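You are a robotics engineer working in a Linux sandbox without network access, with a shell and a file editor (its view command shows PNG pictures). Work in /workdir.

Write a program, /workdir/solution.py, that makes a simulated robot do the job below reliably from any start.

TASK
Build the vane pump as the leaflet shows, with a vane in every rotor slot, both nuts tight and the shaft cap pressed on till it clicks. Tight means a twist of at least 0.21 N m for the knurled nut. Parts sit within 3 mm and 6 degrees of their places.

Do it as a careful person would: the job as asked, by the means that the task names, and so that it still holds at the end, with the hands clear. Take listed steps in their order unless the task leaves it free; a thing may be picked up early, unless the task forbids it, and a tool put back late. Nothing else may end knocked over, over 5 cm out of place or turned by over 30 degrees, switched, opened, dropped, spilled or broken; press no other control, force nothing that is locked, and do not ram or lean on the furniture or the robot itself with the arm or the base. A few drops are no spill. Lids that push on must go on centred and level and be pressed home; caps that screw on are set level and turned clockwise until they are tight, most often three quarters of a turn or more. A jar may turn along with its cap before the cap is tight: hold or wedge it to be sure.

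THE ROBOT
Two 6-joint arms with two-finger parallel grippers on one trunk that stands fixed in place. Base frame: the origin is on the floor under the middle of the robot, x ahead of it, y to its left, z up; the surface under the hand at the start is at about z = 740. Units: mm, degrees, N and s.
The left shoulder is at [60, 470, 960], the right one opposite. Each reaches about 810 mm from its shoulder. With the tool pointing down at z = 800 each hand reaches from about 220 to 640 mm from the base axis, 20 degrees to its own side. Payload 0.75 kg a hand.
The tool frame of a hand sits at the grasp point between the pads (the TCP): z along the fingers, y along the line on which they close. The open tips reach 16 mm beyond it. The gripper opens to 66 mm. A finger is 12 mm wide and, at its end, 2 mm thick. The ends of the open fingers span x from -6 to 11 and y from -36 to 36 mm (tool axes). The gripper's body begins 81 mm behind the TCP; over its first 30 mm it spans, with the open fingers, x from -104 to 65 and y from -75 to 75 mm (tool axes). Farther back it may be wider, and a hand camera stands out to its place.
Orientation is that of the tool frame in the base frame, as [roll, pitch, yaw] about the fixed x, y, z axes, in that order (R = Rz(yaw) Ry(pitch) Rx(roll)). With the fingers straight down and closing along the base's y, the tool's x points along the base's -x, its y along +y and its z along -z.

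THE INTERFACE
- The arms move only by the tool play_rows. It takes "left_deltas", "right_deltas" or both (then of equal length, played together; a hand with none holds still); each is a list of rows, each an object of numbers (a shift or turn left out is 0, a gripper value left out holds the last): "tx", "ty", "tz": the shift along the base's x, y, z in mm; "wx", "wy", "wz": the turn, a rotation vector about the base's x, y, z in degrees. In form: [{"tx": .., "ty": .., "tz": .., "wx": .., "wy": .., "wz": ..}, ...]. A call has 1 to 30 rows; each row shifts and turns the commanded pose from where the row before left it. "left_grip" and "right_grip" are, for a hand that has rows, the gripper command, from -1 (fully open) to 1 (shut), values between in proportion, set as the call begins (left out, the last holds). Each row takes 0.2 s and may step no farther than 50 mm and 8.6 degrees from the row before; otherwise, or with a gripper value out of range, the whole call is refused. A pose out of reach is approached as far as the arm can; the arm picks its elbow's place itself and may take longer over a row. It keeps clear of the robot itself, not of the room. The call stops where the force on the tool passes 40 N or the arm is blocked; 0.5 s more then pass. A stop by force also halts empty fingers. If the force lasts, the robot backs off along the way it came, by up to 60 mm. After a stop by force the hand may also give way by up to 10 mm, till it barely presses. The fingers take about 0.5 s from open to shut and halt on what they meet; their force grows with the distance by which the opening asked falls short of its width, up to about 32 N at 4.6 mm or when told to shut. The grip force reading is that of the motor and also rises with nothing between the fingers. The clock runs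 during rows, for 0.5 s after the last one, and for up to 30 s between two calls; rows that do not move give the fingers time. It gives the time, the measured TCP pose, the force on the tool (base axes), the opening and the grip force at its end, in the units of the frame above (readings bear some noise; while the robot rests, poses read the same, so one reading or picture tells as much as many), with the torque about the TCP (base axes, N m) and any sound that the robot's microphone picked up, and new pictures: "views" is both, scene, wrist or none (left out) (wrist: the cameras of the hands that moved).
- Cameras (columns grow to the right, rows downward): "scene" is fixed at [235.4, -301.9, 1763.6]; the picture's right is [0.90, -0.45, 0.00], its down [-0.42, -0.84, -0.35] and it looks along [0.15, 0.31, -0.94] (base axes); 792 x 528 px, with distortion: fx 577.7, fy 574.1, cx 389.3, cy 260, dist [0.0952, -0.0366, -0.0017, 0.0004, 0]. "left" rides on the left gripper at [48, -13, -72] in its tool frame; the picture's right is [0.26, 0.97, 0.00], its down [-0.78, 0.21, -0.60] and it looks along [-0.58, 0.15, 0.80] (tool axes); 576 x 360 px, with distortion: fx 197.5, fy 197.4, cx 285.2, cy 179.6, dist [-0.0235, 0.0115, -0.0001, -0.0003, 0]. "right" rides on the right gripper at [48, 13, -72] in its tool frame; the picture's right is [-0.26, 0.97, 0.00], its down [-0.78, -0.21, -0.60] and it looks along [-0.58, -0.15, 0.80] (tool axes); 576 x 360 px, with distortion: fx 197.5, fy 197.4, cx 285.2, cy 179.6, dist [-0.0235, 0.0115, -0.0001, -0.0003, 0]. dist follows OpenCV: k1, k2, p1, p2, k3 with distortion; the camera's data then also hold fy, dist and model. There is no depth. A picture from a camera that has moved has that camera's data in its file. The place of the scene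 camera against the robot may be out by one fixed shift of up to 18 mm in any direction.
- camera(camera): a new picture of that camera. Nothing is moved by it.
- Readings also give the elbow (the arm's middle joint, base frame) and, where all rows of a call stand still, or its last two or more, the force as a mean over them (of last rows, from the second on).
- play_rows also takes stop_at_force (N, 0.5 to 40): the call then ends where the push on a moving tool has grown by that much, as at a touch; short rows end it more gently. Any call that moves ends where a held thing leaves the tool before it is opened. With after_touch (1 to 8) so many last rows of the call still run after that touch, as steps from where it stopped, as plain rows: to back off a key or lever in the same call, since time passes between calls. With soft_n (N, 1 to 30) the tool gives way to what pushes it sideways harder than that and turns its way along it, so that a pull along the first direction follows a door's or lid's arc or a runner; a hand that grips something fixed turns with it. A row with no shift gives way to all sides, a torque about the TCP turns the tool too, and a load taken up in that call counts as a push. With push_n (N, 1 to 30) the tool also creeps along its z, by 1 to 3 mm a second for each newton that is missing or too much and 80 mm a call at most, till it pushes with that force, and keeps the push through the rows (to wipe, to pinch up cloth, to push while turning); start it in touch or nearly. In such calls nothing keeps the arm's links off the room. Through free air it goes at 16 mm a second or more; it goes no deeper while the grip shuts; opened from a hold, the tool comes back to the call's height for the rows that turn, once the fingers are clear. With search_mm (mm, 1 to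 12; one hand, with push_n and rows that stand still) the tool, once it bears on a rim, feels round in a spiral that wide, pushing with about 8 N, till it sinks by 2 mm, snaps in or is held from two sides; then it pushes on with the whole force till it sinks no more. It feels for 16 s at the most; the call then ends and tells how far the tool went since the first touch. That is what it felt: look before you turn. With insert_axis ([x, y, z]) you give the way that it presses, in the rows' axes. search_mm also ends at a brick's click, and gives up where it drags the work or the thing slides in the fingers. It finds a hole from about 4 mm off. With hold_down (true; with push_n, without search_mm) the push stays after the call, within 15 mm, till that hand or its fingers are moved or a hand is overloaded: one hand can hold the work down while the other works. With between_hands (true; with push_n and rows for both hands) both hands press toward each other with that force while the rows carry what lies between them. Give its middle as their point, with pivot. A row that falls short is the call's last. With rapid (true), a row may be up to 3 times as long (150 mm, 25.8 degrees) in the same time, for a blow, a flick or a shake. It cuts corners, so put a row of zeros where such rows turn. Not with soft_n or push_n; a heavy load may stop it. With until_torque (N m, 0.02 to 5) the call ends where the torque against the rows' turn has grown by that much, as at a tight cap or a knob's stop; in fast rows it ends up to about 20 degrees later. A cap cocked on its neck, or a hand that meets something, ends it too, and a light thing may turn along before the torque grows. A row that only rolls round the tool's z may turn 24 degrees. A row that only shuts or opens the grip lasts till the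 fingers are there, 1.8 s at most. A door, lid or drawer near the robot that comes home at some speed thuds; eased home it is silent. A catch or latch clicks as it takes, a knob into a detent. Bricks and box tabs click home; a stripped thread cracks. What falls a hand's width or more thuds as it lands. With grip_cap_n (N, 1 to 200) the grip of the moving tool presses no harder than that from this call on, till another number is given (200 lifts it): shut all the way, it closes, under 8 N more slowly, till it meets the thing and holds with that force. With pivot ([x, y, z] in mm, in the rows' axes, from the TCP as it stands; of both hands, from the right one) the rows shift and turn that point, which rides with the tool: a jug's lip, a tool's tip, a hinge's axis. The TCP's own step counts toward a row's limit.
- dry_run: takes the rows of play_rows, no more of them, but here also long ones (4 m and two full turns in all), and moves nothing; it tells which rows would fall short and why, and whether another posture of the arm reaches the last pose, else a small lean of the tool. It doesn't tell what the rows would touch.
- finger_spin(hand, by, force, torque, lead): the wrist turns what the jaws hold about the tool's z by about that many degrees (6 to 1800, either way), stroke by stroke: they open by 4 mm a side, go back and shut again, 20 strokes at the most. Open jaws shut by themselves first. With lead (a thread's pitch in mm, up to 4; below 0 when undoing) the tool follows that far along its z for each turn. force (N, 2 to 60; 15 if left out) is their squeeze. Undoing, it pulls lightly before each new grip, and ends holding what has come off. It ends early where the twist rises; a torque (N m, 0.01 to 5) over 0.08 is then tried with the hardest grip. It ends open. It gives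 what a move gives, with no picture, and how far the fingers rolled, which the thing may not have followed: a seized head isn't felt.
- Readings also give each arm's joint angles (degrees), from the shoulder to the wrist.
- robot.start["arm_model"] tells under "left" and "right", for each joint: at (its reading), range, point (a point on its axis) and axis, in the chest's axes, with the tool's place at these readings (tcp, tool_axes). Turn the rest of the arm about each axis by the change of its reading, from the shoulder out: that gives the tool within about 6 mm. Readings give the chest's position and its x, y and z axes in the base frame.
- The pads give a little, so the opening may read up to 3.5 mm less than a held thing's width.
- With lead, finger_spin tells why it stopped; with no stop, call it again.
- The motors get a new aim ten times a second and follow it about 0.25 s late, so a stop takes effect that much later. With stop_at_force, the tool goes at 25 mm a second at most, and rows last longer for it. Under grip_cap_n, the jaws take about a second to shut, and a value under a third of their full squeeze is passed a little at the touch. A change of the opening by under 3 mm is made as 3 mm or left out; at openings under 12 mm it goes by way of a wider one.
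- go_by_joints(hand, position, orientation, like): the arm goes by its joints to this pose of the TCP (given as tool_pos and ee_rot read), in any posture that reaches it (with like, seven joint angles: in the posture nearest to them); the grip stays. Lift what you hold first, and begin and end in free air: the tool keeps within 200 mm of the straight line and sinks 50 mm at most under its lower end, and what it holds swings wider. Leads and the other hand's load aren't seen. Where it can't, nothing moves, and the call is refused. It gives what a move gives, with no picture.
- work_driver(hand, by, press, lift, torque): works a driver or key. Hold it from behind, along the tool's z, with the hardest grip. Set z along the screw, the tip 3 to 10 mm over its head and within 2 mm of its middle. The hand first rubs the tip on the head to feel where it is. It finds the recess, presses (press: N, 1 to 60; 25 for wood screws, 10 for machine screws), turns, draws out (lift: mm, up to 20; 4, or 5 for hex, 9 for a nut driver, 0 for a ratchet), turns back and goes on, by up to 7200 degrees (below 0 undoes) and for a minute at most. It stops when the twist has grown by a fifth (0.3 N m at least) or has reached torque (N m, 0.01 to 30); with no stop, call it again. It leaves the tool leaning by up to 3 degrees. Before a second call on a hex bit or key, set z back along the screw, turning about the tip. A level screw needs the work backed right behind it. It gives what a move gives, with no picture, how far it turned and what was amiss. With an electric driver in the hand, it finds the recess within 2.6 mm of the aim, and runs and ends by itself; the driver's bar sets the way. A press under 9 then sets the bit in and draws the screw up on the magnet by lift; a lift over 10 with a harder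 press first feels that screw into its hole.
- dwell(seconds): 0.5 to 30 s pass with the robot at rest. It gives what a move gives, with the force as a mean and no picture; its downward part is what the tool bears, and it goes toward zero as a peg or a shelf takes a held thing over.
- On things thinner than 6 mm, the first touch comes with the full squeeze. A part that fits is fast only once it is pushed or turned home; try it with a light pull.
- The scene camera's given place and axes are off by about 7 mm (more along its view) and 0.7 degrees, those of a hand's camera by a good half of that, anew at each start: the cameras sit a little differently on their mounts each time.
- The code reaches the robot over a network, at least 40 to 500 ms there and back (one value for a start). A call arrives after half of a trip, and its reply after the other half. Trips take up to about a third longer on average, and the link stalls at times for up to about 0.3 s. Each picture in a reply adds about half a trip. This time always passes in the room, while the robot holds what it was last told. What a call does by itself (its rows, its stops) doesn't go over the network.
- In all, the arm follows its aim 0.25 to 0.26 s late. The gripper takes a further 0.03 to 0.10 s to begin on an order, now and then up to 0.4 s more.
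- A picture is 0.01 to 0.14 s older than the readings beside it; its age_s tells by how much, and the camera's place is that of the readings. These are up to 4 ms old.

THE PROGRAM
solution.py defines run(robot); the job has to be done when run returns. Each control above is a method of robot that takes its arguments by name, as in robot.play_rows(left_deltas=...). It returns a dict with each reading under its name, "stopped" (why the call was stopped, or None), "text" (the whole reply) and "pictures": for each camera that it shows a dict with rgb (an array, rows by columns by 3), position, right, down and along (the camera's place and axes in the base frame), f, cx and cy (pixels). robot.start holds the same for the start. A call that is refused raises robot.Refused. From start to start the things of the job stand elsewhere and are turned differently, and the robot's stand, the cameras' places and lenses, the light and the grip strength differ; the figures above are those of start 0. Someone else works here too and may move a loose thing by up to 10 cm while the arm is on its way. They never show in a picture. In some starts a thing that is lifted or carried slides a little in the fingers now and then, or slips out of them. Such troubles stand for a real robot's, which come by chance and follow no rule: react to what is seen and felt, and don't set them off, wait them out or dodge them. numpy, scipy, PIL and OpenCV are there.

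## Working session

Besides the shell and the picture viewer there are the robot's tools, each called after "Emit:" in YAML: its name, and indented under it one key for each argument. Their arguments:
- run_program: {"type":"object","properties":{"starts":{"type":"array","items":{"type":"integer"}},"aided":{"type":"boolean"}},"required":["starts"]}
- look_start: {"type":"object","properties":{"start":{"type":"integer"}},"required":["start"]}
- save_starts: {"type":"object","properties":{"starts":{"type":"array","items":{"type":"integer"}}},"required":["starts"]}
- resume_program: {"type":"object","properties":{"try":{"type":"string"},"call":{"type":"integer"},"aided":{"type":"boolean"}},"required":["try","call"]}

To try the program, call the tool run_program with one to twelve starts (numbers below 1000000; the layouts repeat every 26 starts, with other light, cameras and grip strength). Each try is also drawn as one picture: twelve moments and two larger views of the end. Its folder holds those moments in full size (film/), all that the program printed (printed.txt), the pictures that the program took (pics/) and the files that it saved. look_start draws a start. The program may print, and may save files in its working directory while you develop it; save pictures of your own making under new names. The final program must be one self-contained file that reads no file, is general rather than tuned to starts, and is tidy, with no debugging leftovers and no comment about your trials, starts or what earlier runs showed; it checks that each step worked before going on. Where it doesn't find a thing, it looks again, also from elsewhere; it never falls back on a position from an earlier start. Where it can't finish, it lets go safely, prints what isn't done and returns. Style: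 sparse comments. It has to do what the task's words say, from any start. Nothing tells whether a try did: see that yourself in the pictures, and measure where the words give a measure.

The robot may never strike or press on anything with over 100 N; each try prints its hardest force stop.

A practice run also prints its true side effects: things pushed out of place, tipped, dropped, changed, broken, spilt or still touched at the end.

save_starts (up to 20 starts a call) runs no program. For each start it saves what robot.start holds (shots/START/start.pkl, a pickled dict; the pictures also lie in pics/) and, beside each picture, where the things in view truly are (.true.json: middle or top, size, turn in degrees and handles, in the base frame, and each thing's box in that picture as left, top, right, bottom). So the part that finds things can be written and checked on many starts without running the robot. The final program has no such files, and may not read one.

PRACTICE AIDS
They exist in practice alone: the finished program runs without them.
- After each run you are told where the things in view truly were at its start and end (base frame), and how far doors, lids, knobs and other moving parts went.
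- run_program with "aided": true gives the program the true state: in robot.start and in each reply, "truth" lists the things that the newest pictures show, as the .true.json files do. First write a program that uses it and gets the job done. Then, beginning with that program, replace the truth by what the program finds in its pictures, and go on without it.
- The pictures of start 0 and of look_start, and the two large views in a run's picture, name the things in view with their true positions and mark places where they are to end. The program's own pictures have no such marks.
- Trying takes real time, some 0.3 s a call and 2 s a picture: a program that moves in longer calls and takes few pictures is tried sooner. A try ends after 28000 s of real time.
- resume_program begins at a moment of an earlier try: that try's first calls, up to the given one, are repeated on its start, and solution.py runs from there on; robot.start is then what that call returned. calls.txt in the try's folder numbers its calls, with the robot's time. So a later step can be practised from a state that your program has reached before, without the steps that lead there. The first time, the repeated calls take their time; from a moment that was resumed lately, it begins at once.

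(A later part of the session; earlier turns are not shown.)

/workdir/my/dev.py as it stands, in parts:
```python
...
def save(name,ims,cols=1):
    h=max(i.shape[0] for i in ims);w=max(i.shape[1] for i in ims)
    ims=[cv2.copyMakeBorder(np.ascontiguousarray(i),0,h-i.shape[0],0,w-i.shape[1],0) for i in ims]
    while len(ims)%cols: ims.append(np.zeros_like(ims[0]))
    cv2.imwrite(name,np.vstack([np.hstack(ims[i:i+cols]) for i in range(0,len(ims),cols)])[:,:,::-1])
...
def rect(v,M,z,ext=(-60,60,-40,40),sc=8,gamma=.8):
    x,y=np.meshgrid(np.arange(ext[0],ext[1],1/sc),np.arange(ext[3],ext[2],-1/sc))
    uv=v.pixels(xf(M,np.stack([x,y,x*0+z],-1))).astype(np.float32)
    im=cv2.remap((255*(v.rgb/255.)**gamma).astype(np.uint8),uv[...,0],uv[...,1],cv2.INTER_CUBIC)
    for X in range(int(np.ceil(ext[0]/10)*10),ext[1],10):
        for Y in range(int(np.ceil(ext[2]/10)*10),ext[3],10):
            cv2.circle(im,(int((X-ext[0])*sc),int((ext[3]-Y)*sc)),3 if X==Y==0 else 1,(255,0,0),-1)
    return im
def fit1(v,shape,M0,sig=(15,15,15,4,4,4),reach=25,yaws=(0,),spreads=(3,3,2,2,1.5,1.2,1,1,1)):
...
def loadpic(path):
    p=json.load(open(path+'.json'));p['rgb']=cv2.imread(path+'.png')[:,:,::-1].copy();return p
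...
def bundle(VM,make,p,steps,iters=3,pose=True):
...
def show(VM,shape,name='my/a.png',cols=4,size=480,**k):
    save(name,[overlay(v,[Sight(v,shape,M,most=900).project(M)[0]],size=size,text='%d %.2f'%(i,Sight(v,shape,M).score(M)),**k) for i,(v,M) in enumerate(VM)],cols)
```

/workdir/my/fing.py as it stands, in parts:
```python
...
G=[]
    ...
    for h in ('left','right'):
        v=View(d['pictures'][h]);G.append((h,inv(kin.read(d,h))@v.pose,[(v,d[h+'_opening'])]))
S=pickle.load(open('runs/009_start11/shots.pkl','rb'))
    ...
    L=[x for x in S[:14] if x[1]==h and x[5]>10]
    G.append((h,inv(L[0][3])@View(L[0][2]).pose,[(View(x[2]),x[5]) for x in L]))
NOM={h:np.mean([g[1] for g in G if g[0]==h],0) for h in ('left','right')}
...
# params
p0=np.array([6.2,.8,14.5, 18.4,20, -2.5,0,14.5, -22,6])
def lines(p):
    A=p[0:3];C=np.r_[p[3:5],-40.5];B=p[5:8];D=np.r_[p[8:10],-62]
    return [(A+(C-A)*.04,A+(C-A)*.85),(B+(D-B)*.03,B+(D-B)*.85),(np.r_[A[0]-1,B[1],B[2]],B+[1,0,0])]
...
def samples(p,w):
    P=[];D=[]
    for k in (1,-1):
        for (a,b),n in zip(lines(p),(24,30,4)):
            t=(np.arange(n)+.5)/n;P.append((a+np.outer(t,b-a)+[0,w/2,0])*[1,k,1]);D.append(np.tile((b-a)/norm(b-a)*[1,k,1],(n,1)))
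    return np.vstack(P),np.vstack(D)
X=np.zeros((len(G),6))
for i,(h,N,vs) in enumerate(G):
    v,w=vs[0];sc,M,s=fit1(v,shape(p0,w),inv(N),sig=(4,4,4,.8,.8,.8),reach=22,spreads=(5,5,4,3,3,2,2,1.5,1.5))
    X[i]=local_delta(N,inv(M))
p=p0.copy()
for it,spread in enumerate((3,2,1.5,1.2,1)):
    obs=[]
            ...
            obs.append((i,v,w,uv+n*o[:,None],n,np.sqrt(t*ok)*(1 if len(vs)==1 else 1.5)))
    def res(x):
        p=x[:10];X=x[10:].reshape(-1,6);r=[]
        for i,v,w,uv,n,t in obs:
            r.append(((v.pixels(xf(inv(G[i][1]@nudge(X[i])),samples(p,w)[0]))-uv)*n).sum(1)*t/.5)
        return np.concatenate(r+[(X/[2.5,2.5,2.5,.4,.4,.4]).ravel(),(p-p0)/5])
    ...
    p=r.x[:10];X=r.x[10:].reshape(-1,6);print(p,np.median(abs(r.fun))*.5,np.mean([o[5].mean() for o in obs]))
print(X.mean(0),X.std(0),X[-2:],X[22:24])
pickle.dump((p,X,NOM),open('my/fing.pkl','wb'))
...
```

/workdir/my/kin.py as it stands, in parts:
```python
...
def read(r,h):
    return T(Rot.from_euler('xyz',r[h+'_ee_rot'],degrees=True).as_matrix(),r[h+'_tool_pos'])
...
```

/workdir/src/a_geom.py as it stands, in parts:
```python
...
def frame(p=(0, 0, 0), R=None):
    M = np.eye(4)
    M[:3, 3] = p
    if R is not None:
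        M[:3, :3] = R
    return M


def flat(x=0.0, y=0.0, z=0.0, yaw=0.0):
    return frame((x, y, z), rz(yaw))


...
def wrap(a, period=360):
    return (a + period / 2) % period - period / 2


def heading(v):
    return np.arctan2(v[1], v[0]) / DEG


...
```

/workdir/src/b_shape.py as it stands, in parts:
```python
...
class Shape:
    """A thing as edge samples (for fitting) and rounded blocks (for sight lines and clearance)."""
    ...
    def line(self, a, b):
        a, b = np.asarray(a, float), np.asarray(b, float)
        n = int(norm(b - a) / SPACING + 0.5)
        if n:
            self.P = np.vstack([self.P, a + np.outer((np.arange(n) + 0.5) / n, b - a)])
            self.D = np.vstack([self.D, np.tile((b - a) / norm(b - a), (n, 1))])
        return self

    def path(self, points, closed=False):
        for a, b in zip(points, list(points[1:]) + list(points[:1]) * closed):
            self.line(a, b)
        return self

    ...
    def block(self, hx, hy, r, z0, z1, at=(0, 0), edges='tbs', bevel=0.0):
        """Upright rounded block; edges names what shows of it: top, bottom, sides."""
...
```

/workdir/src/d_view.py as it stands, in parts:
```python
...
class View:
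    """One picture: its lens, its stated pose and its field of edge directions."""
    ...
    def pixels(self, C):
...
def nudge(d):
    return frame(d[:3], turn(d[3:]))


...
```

View /workdir/my/a.png

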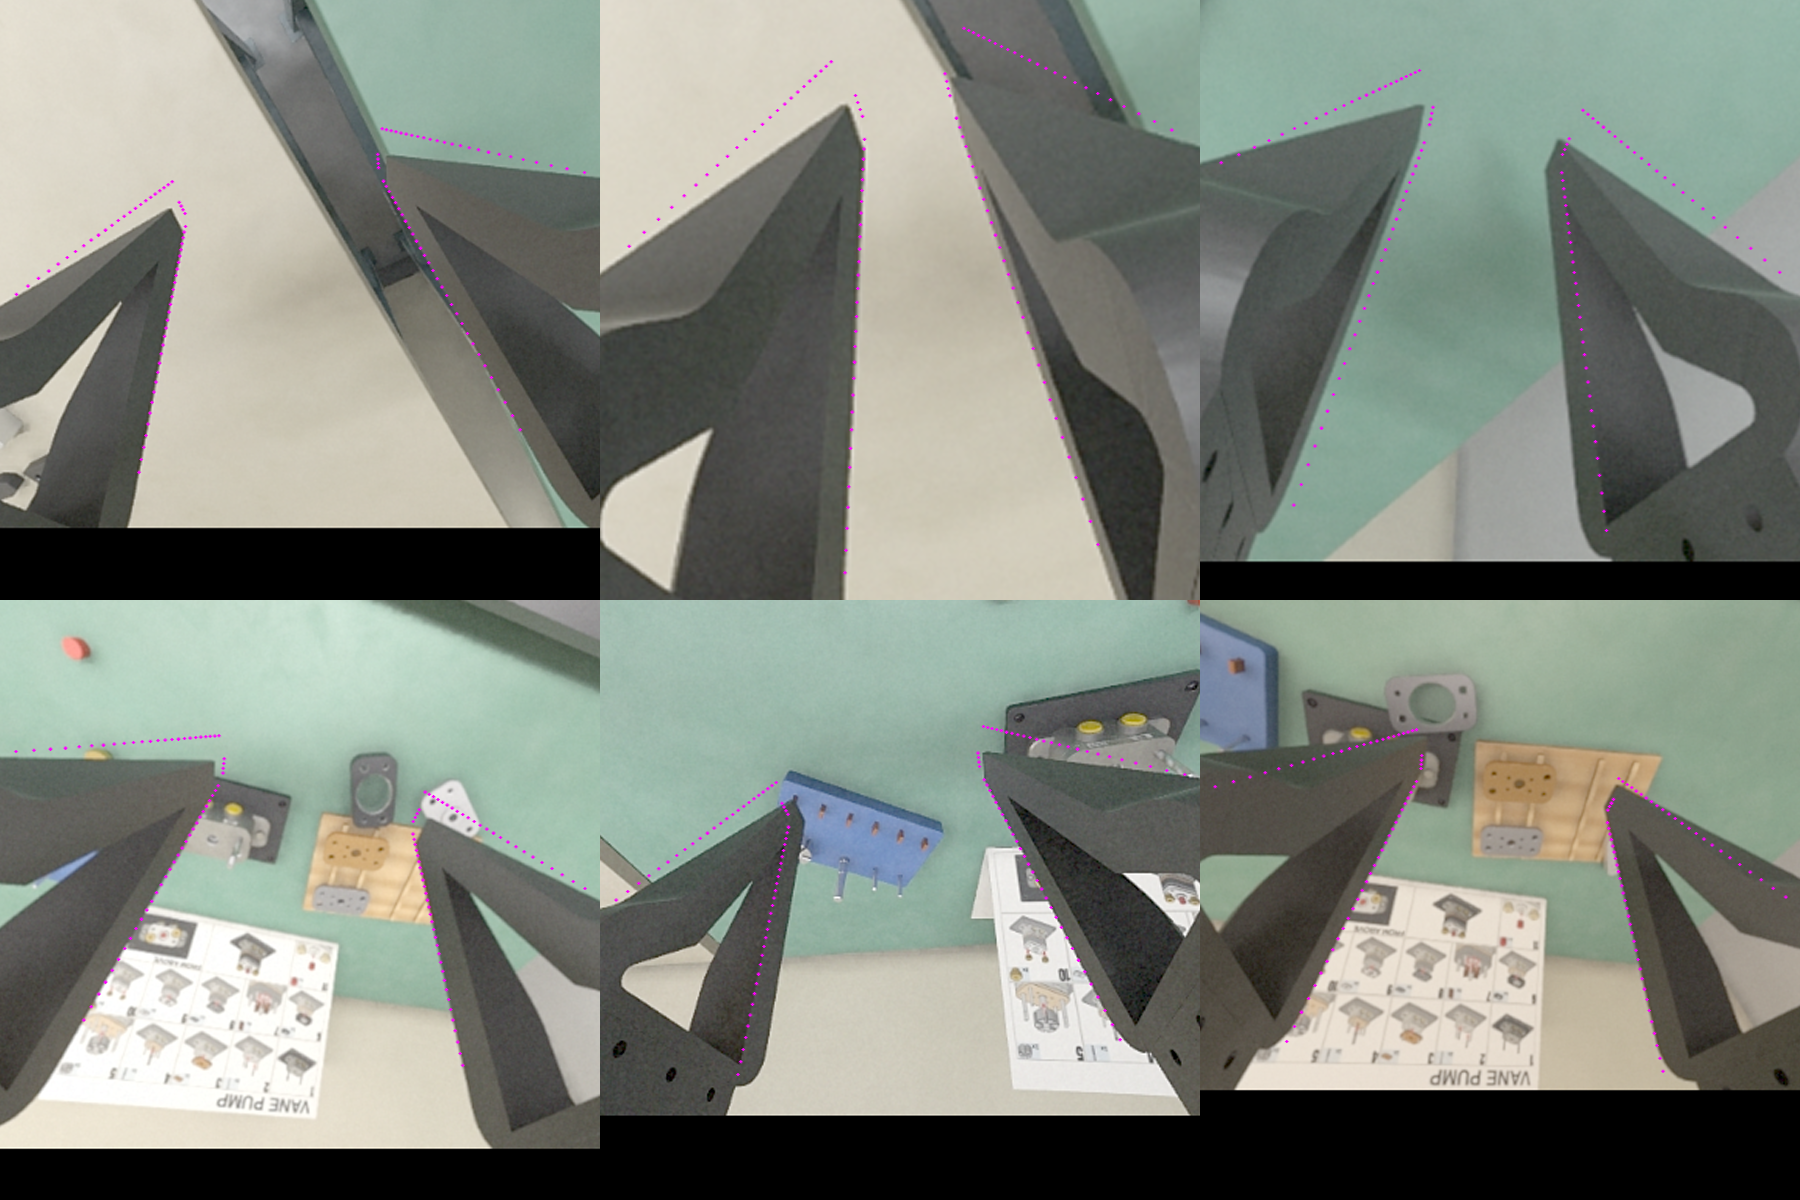

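```bash
cd /workdir; python - <<'E'
s=open('my/fing.py').read()
s=s.replace("p0=np.array([6.2,.8,14.5, 18.4,20, -2.5,0,14.5, -22,6])","p0=np.array([6.2,.8,14.5, 18.4,20, -2.5,0,0, -22,6])\nG=[(h,NOM[h],vs) for h,N,vs in G]")
s=s.replace("B=p[5:8]","B=np.r_[p[5:7],p[2]]")
s=s.replace("v=View(d['pictures'][h])","v=V(d['pictures'][h])").replace("(View(x[2]),x[5])","(V(x[2]),x[5])")
s=s.replace("G=[]\n","G=[]\ndef V(p):\n    v=View({**p,'rgb':np.clip(p['rgb'],62,110)});v.rgb=p['rgb'];v.faint=5;return v\n")
s=s.replace("sig=(4,4,4,.8,.8,.8),reach=22,spreads=(5,5,4,3,3,2,2,1.5,1.5)","sig=(3,3,3,.3,.3,.3),reach=0,spreads=(14,14,12,10,8,6,5,4,3,3,2,2,1.5,1.5)")
a=s.index("    def res(x):");b=s.index("print(X.mean(0)")
s=s[:a]+'''    n=10+X.size;H=np.diag(np.r_[np.ones(10)/25,np.tile(1/np.array([2.5,2.5,2.5,.4,.4,.4])**2,len(G))]);g=-H@np.r_[p-p0,X.ravel()];rr=[]
    for i,v,w,uv,nn,t in obs:
        f=lambda x:((v.pixels(xf(inv(G[i][1]@nudge(x[10:])),samples(x[:10],w)[0]))-uv)*nn).sum(1)*t/1.
        x=np.r_[p,X[i]];r=f(x);J=np.array([(f(x+e*1e-3)-r)*1e3 for e in np.eye(16)]).T
        ix=np.r_[:10,10+6*i:16+6*i];H[np.ix_(ix,ix)]+=J.T@J;g[ix]-=J.T@r;rr.append(np.median(abs(r)))
    d=np.linalg.solve(H,g);p=p+d[:10];X=X+d[10:].reshape(-1,6);print(p,np.mean(rr),np.mean([o[5].mean() for o in obs]))
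'''+s[b:]
s=s.replace("(3,2,1.5,1.2,1)","(4,3,3,2,2,1.5,1.2,1,1,1)")
open('my/fing.py','w').write(s)
E
time python my/fing.py
```

```text
left [[0.2559, -0.7758, -0.5768, 48.2205], [0.9667, 0.2054, 0.1527, -12.8322], [-0.0, -0.5966, 0.8025, -72.2168]] [0.25 0.39 0.15]
right [[-0.2562, -0.7756, -0.5768, 48.3196], [0.9666, -0.2057, -0.1527, 12.7938], [-0.0002, -0.5967, 0.8025, -72.3848]] [0.23 0.19 0.15]
[  7.53   2.38  18.51  20.16  24.81  -0.95  -0.22   0.   -28.26   7.4 ] 0.5594446301625705 0.8819677242839972
[  8.01   2.58  16.66  19.65  26.56  -1.72  -0.08   0.   -29.84   7.88] 0.41902955487806487 0.9174158699480404
[  8.06   2.65  16.42  19.54  26.87  -1.81  -0.06   0.   -29.88   7.89] 0.17996616303075633 0.9318574342436792
[  8.1    2.49  16.33  19.47  27.08  -1.81  -0.05   0.   -29.91   7.89] 0.15964998406807682 0.9234984090526706
[  8.1    2.48  16.31  19.45  27.12  -1.81  -0.05   0.   -29.91   7.89] 0.15156889921344235 0.9236690763526515
[  8.11   2.43  16.3   19.44  27.16  -1.8   -0.05   0.   -29.93   7.9 ] 0.14643039045391584 0.917297263872589
[  8.12   2.39  16.3   19.43  27.18  -1.8   -0.05   0.   -29.95   7.91] 0.14232683654976028 0.9111714403985538
[  8.12   2.36  16.29  19.43  27.18  -1.8   -0.05   0.   -29.96   7.91] 0.14089970487681872 0.9052218300616331
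[  8.12   2.35  16.29  19.42  27.18  -1.8   -0.05   0.   -29.96   7.91] 0.13876003430518674 0.9050332886400959
[  8.13   2.34  16.28  19.42  27.18  -1.8   -0.05   0.   -29.97   7.91] 0.13813190446617715 0.9050339231492982
[-0.31 -0.01 -0.05 -0.   -0.01  0.05] [2.19 3.15 5.58 0.23 0.25 0.2 ] [[ 0.83 -2.26 -5.59  0.39  0.39 -0.09]
 [-2.14 -1.76  2.82  0.41  0.22  0.04]] [[ 1.3  -2.25 -5.11  0.47  0.14 -0.09]
 [-2.06 -1.64  2.17  0.27  0.18 -0.  ]]
real	0m6.467s
user	0m5.907s
sys	0m0.357s
```

View /workdir/my/a.png

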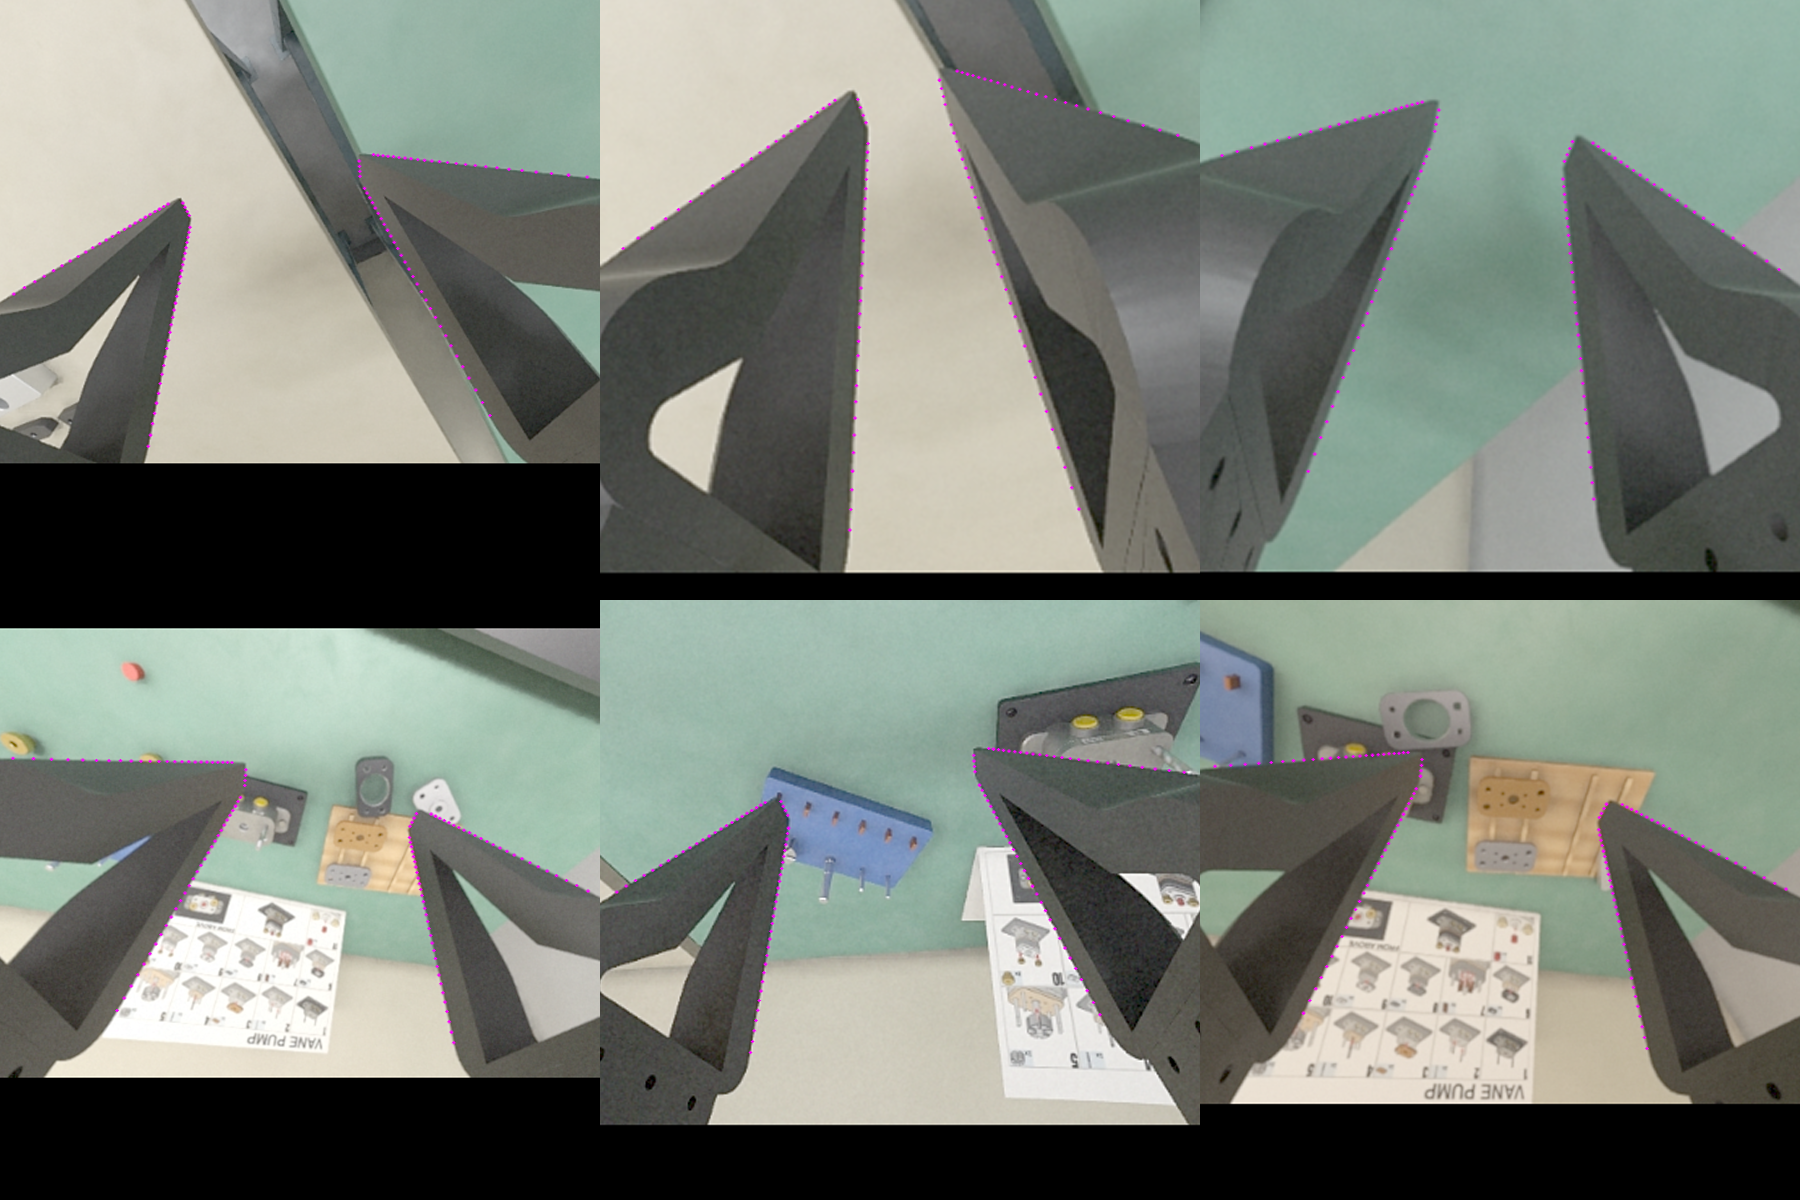

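```bash
cd /workdir; cat > my/t.py <<'E'
exec(open('/workdir/my/dev.py').read())
def truth(s):
    out={}
    for f in glob.glob(f'shots/{s}/pics/*.true.json'):
        d=json.load(open(f));d=d if isinstance(d,list) else d.get('things',d)
        for t in d: out[(t['name'],tuple(t['centre']))]=t
    return list(out.values())
A=[];R=[]
for s in range(26):
    T=truth(s);g=lambda n:[t for t in T if t['name']==n]
    V=np.array([t['centre'] for t in g('pump vane')]);
    if len(V)==6 and len(g('dowel pin'))==2 and g('pump shaft') and g('slotted rotor'):
        c=V.mean(0);d=np.linalg.svd(V[:,:2]-c[:2])[2][0];d*=-np.sign(d[1]);M=inv(flat(*c,heading(d)))
        P=xf(M,[t['centre'] for t in g('dowel pin')+g('pump shaft')+g('slotted rotor')]);P=P[np.argsort(P[:,0])]
        A.append(np.r_[P.ravel(),np.sort(xf(M,V)[:,0]),wrap(g('slotted rotor')[0]['yaw']-heading(d),60),wrap(g('pump shaft')[0]['yaw']-heading(d),60),c[2]])
    if g('bronze wear plate') and g('steel port plate'):
        b,st=g('bronze wear plate')[0],g('steel port plate')[0]
        R.append(np.r_[xf(inv(flat(*b['centre'],b['yaw'])),st['centre']),st['yaw']-b['yaw']])
print(len(A),np.mean(A,0),np.std(A,0));print(np.mean(R,0),np.std(R,0))
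for t in truth(11): print(t['name'],t['centre'],t['size'],t['yaw'],t.get('tilt'))
E
python my/t.py
```

```text
26 [-89.98  82.02   8.   -50.05  82.02   8.    -0.02  81.96  21.    70.01  76.06   7.   -89.89 -54.   -18.11  18.08  54.    89.92  -0.    -0.   770.  ] [0.27 0.3  0.   0.36 0.28 0.   0.33 0.28 0.   0.27 0.35 0.   0.26 0.29 0.19 0.21 0.28 0.26 0.29 0.29 0.  ]
[ -0.07 104.09   0.     0.  ] [0.62 0.43 0.   0.  ]
bronze wear plate [456.0, 337.0, 762.0] [96.0, 58.0, 8.0] -88.0 0
cam ring [332.0, 258.0, 751.0] [96.0, 58.0, 22.0] 8.0 0
steel port plate [560.0, 340.0, 762.0] [96.0, 58.0, 8.0] -88.0 0
pump cover [618.0, 164.0, 749.0] [96.0, 58.0, 19.0] 155.0 0
dowel pin [510.0, -50.0, 778.0] [6.0, 6.0, 56.0] -75.0 0
dowel pin [521.0, -88.0, 778.0] [6.0, 6.0, 56.0] -75.0 0
pump shaft [534.0, -137.0, 791.0] [14.0, 14.0, 94.0] -75.0 0
slotted rotor [547.0, -206.0, 777.0] [43.0, 43.0, 22.0] -75.0 0
pump vane [431.0, -72.0, 770.0] [12.0, 4.0, 22.0] 15.0 0
pump vane [441.0, -106.0, 770.0] [12.0, 4.0, 22.0] 15.0 0
pump vane [450.0, -141.0, 770.0] [12.0, 4.0, 22.0] 15.0 0
pump vane [460.0, -176.0, 770.0] [12.0, 4.0, 22.0] 15.0 0
pump vane [469.0, -210.0, 770.0] [12.0, 4.0, 22.0] 15.0 0
pump vane [479.0, -245.0, 770.0] [12.0, 4.0, 22.0] 15.0 0
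knurled nut [246.0, 35.0, 751.0] [28.0, 28.0, 22.0] 113.0 0
knurled nut [378.0, 93.0, 751.0] [28.0, 28.0, 22.0] -81.0 0
```

```bash
cd /workdir; cat > my/t.py <<'E'
exec(open('/workdir/my/dev.py').read())
S8=pickle.load(open('runs/008_start11/shots.pkl','rb'));S9=pickle.load(open('runs/009_start11/shots.pkl','rb'))
def rotor(R=21.6,hexr=7.2,sw=2.3,si=9.5):
    s=Shape().rod(R,0,22,edges='sb')
    for k in range(6):
        a=np.arcsin(sw/R)/DEG
        s.arc((0,0),R,22,60*k+30+a,60*k+90-a)
        M=flat(yaw=60*k+30)
        s.path(xf(M,[(R,sw,22),(si,sw,22),(si,-sw,22),(R,-sw,22)]))
        s.line(xf(M,(hexr*.866,hexr/2,22)),xf(M,(hexr*.866,-hexr/2,22)))
    return s
def make(x0=-110,x1=110,y0=-20,y1=105,r=5,**k):
    s=Shape().block((x1-x0)/2,(y1-y0)/2,r,-26,0,((x0+x1)/2,(y0+y1)/2))
    for x in range(-90,91,36): s.block(2,6,0,0,15,(x,0),'ts')
    for x in (-90,-50): s.rod(3,0,40,(x,82),'ts')
    s.rod(6,0,72,(0,82),'ts');s.add(rotor(**k),flat(70,76,0))
    return s
T11=flat(455,-158.3,766,-74.6);T0=flat(542.3,-280,766,-101)
L=[(S8[i][2],T11) for i in range(13,18)]+[(S9[i][2],T11) for i in range(28,33)]+[(loadpic(f'runs/004_start0/pics/{n}_right'),T0) for n in ('031','034','036')]
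VM=[]
for p,T in L:
    v=View(p);sc,M,s=fit1(v,make(),inv(v.pose)@T,sig=(10,10,10,4,4,4),reach=30,yaws=(-3,0,3),spreads=(5,5,4,3,3,2,2,1.5,1.2,1,1,1));VM.append((v,M))
show(VM,make(),cols=5,size=384)
pickle.dump([(l[0],m[1]) for l,m in zip(L,VM)],open('my/trayviews.pkl','wb'))
E
python my/t.py
```

```text
Traceback (most recent call last):
  File "/workdir/my/t.py", line 22, in <module>
    v=View(p);sc,M,s=fit1(v,make(),inv(v.pose)@T,sig=(10,10,10,4,4,4),reach=30,yaws=(-3,0,3),spreads=(5,5,4,3,3,2,2,1.5,1.2,1,1,1));VM.append((v,M))
              ^^^^^^
TypeError: cannot unpack non-iterable NoneType object
```

View /workdir/my/a.png

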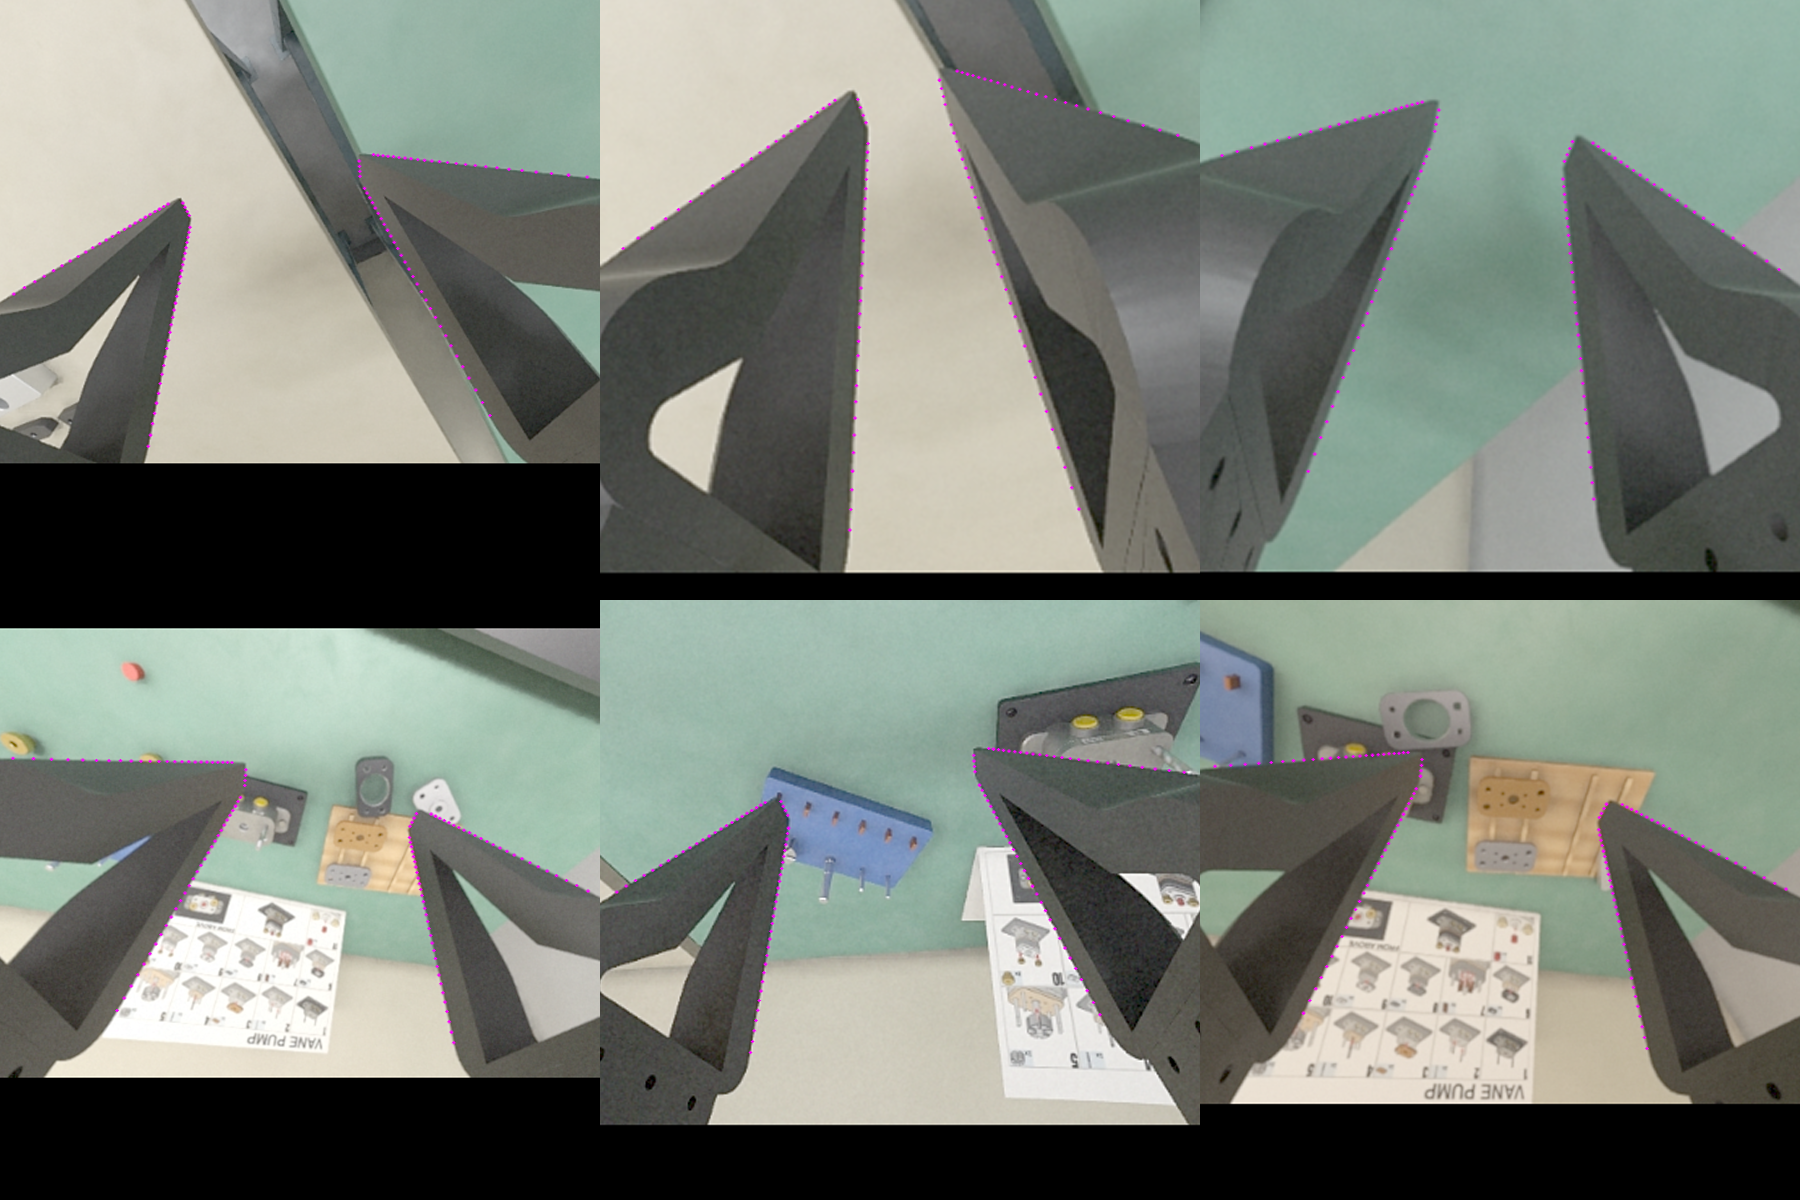

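```bash
cd /workdir; rm my/a.png; python - <<'E'
s=open('my/t.py').read()
s=s.replace("+[(S9[i][2],T11) for i in range(28,33)]","")
s=s.replace("cols=5,size=384","cols=4,size=450")
open('my/t.py','w').write(s)
E
python my/t.py
```

```text
(no output)
```

View /workdir/my/a.png

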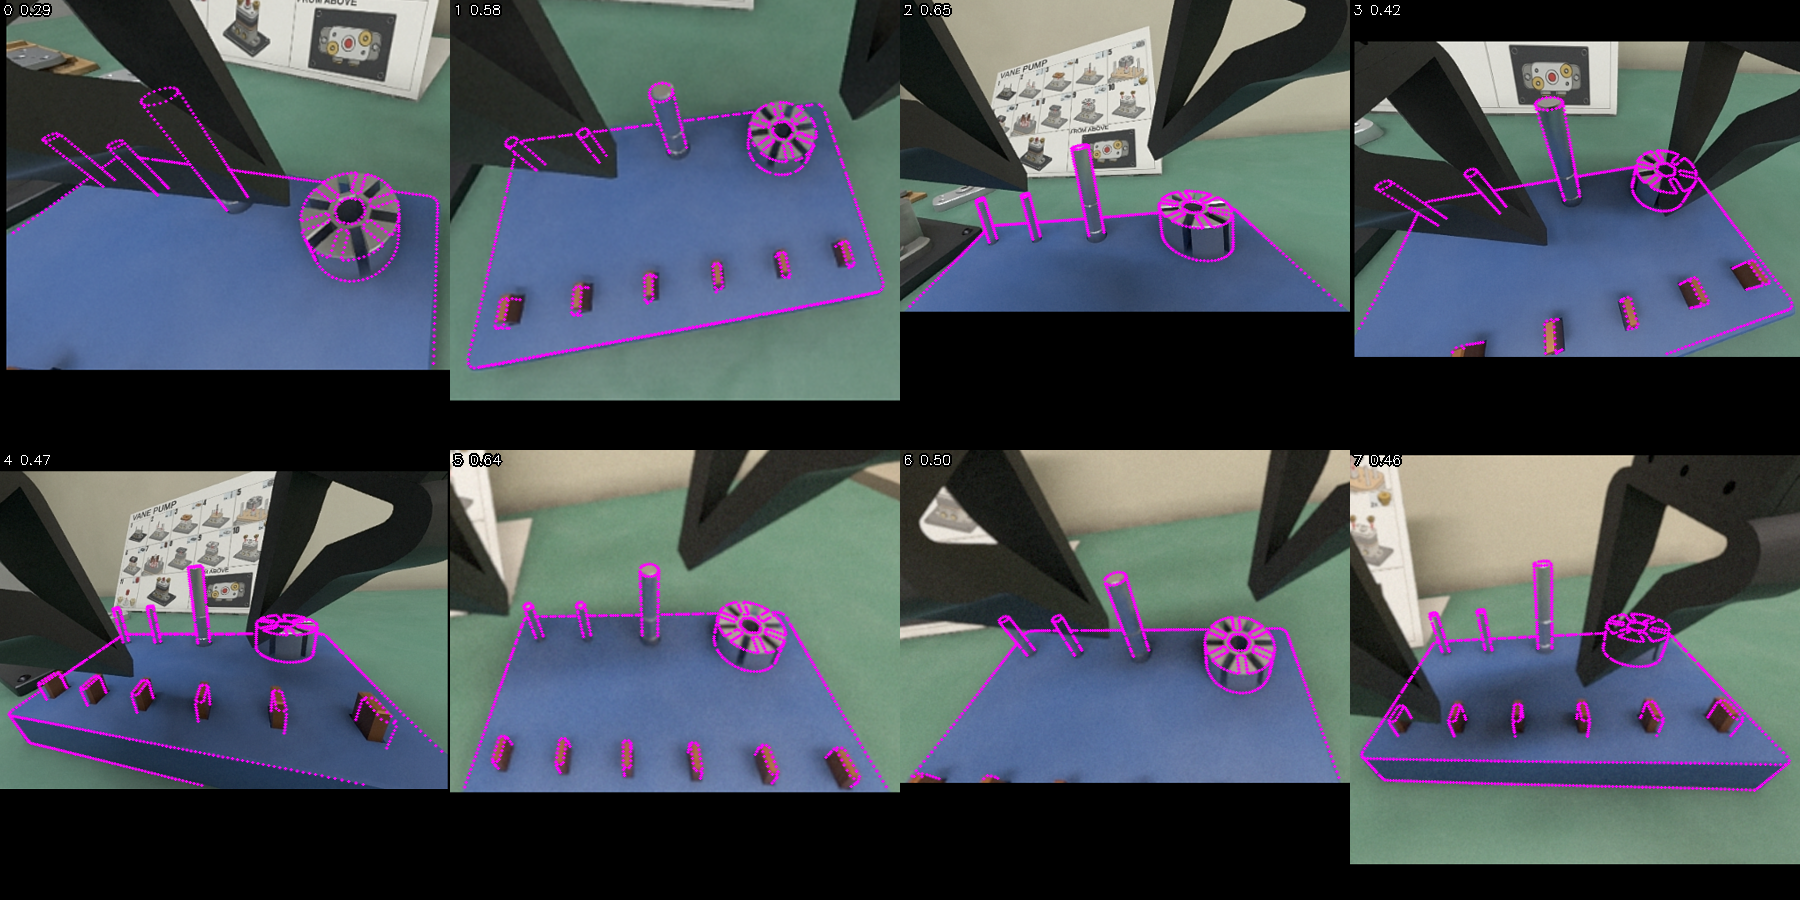

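```bash
cd /workdir; rm my/a.png; python - <<'E'
s=open('my/t.py').read()
s=s.replace("60*k+30+a,60*k+90-a","60*k+a,60*k+60-a").replace("flat(yaw=60*k+30)","flat(yaw=60*k)")
s=s.replace("show(VM,make(),cols=4,size=450)","""p=dict(x0=-110,x1=110,y0=-20,y1=105,R=21.6,hexr=7.2,sw=2.3,si=9.5)
bundle(VM,make,p,dict(x0=1,x1=1,y0=1,y1=1,R=.2,sw=.2,si=.6,hexr=.3),iters=3)
v,M=VM[0];ims=[rect(v,M@flat(70,76),22,(-25,25,-25,25),12)]
v,M=VM[6];ims+=[rect(v,M@flat(70,76),22,(-25,25,-25,25),12)]
def side(v,M,ext,sc):
    e=inv(M)[:3,3];return rect(v,M@frame(R=rz(heading(e)+90)@rx(90)),0,ext,sc)
v,M=VM[2];ims+=[np.hstack([side(v,M@flat(0,82),(-12,13,-10,80),6.66),side(*[VM[3][0],VM[3][1]@flat(0,82)],(-12,13,-10,80),6.66),side(v,M@flat(-50,82),(-12,13,-10,80),6.66)])]
v,M=VM[4];ims+=[side(v,M@flat(90,0),(-15,15,-8,22),20)]
v,M=VM[3];ims+=[rect(v,M@flat(-18,0),15,(-15,15,-15,15),20)]
v,M=VM[2];ims+=[side(v,M@flat(70,76),(-25,25,-15,35),12)]
save('my/a.png',ims,3)""")
open('my/t.py','w').write(s)
E
python my/t.py
```

```text
0.534 {'x0': -110.0, 'x1': 110.0, 'y0': -20.0, 'y1': 106.0, 'R': 21.4, 'hexr': 6.9, 'sw': 2.3, 'si': 9.5}
0.535 {'x0': -110.0, 'x1': 110.0, 'y0': -20.0, 'y1': 106.0, 'R': 21.4, 'hexr': 6.9, 'sw': 2.42, 'si': 9.5}
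0.537 {'x0': -110.0, 'x1': 110.0, 'y0': -20.0, 'y1': 106.0, 'R': 21.4, 'hexr': 6.9, 'sw': 2.34, 'si': 9.5}
```

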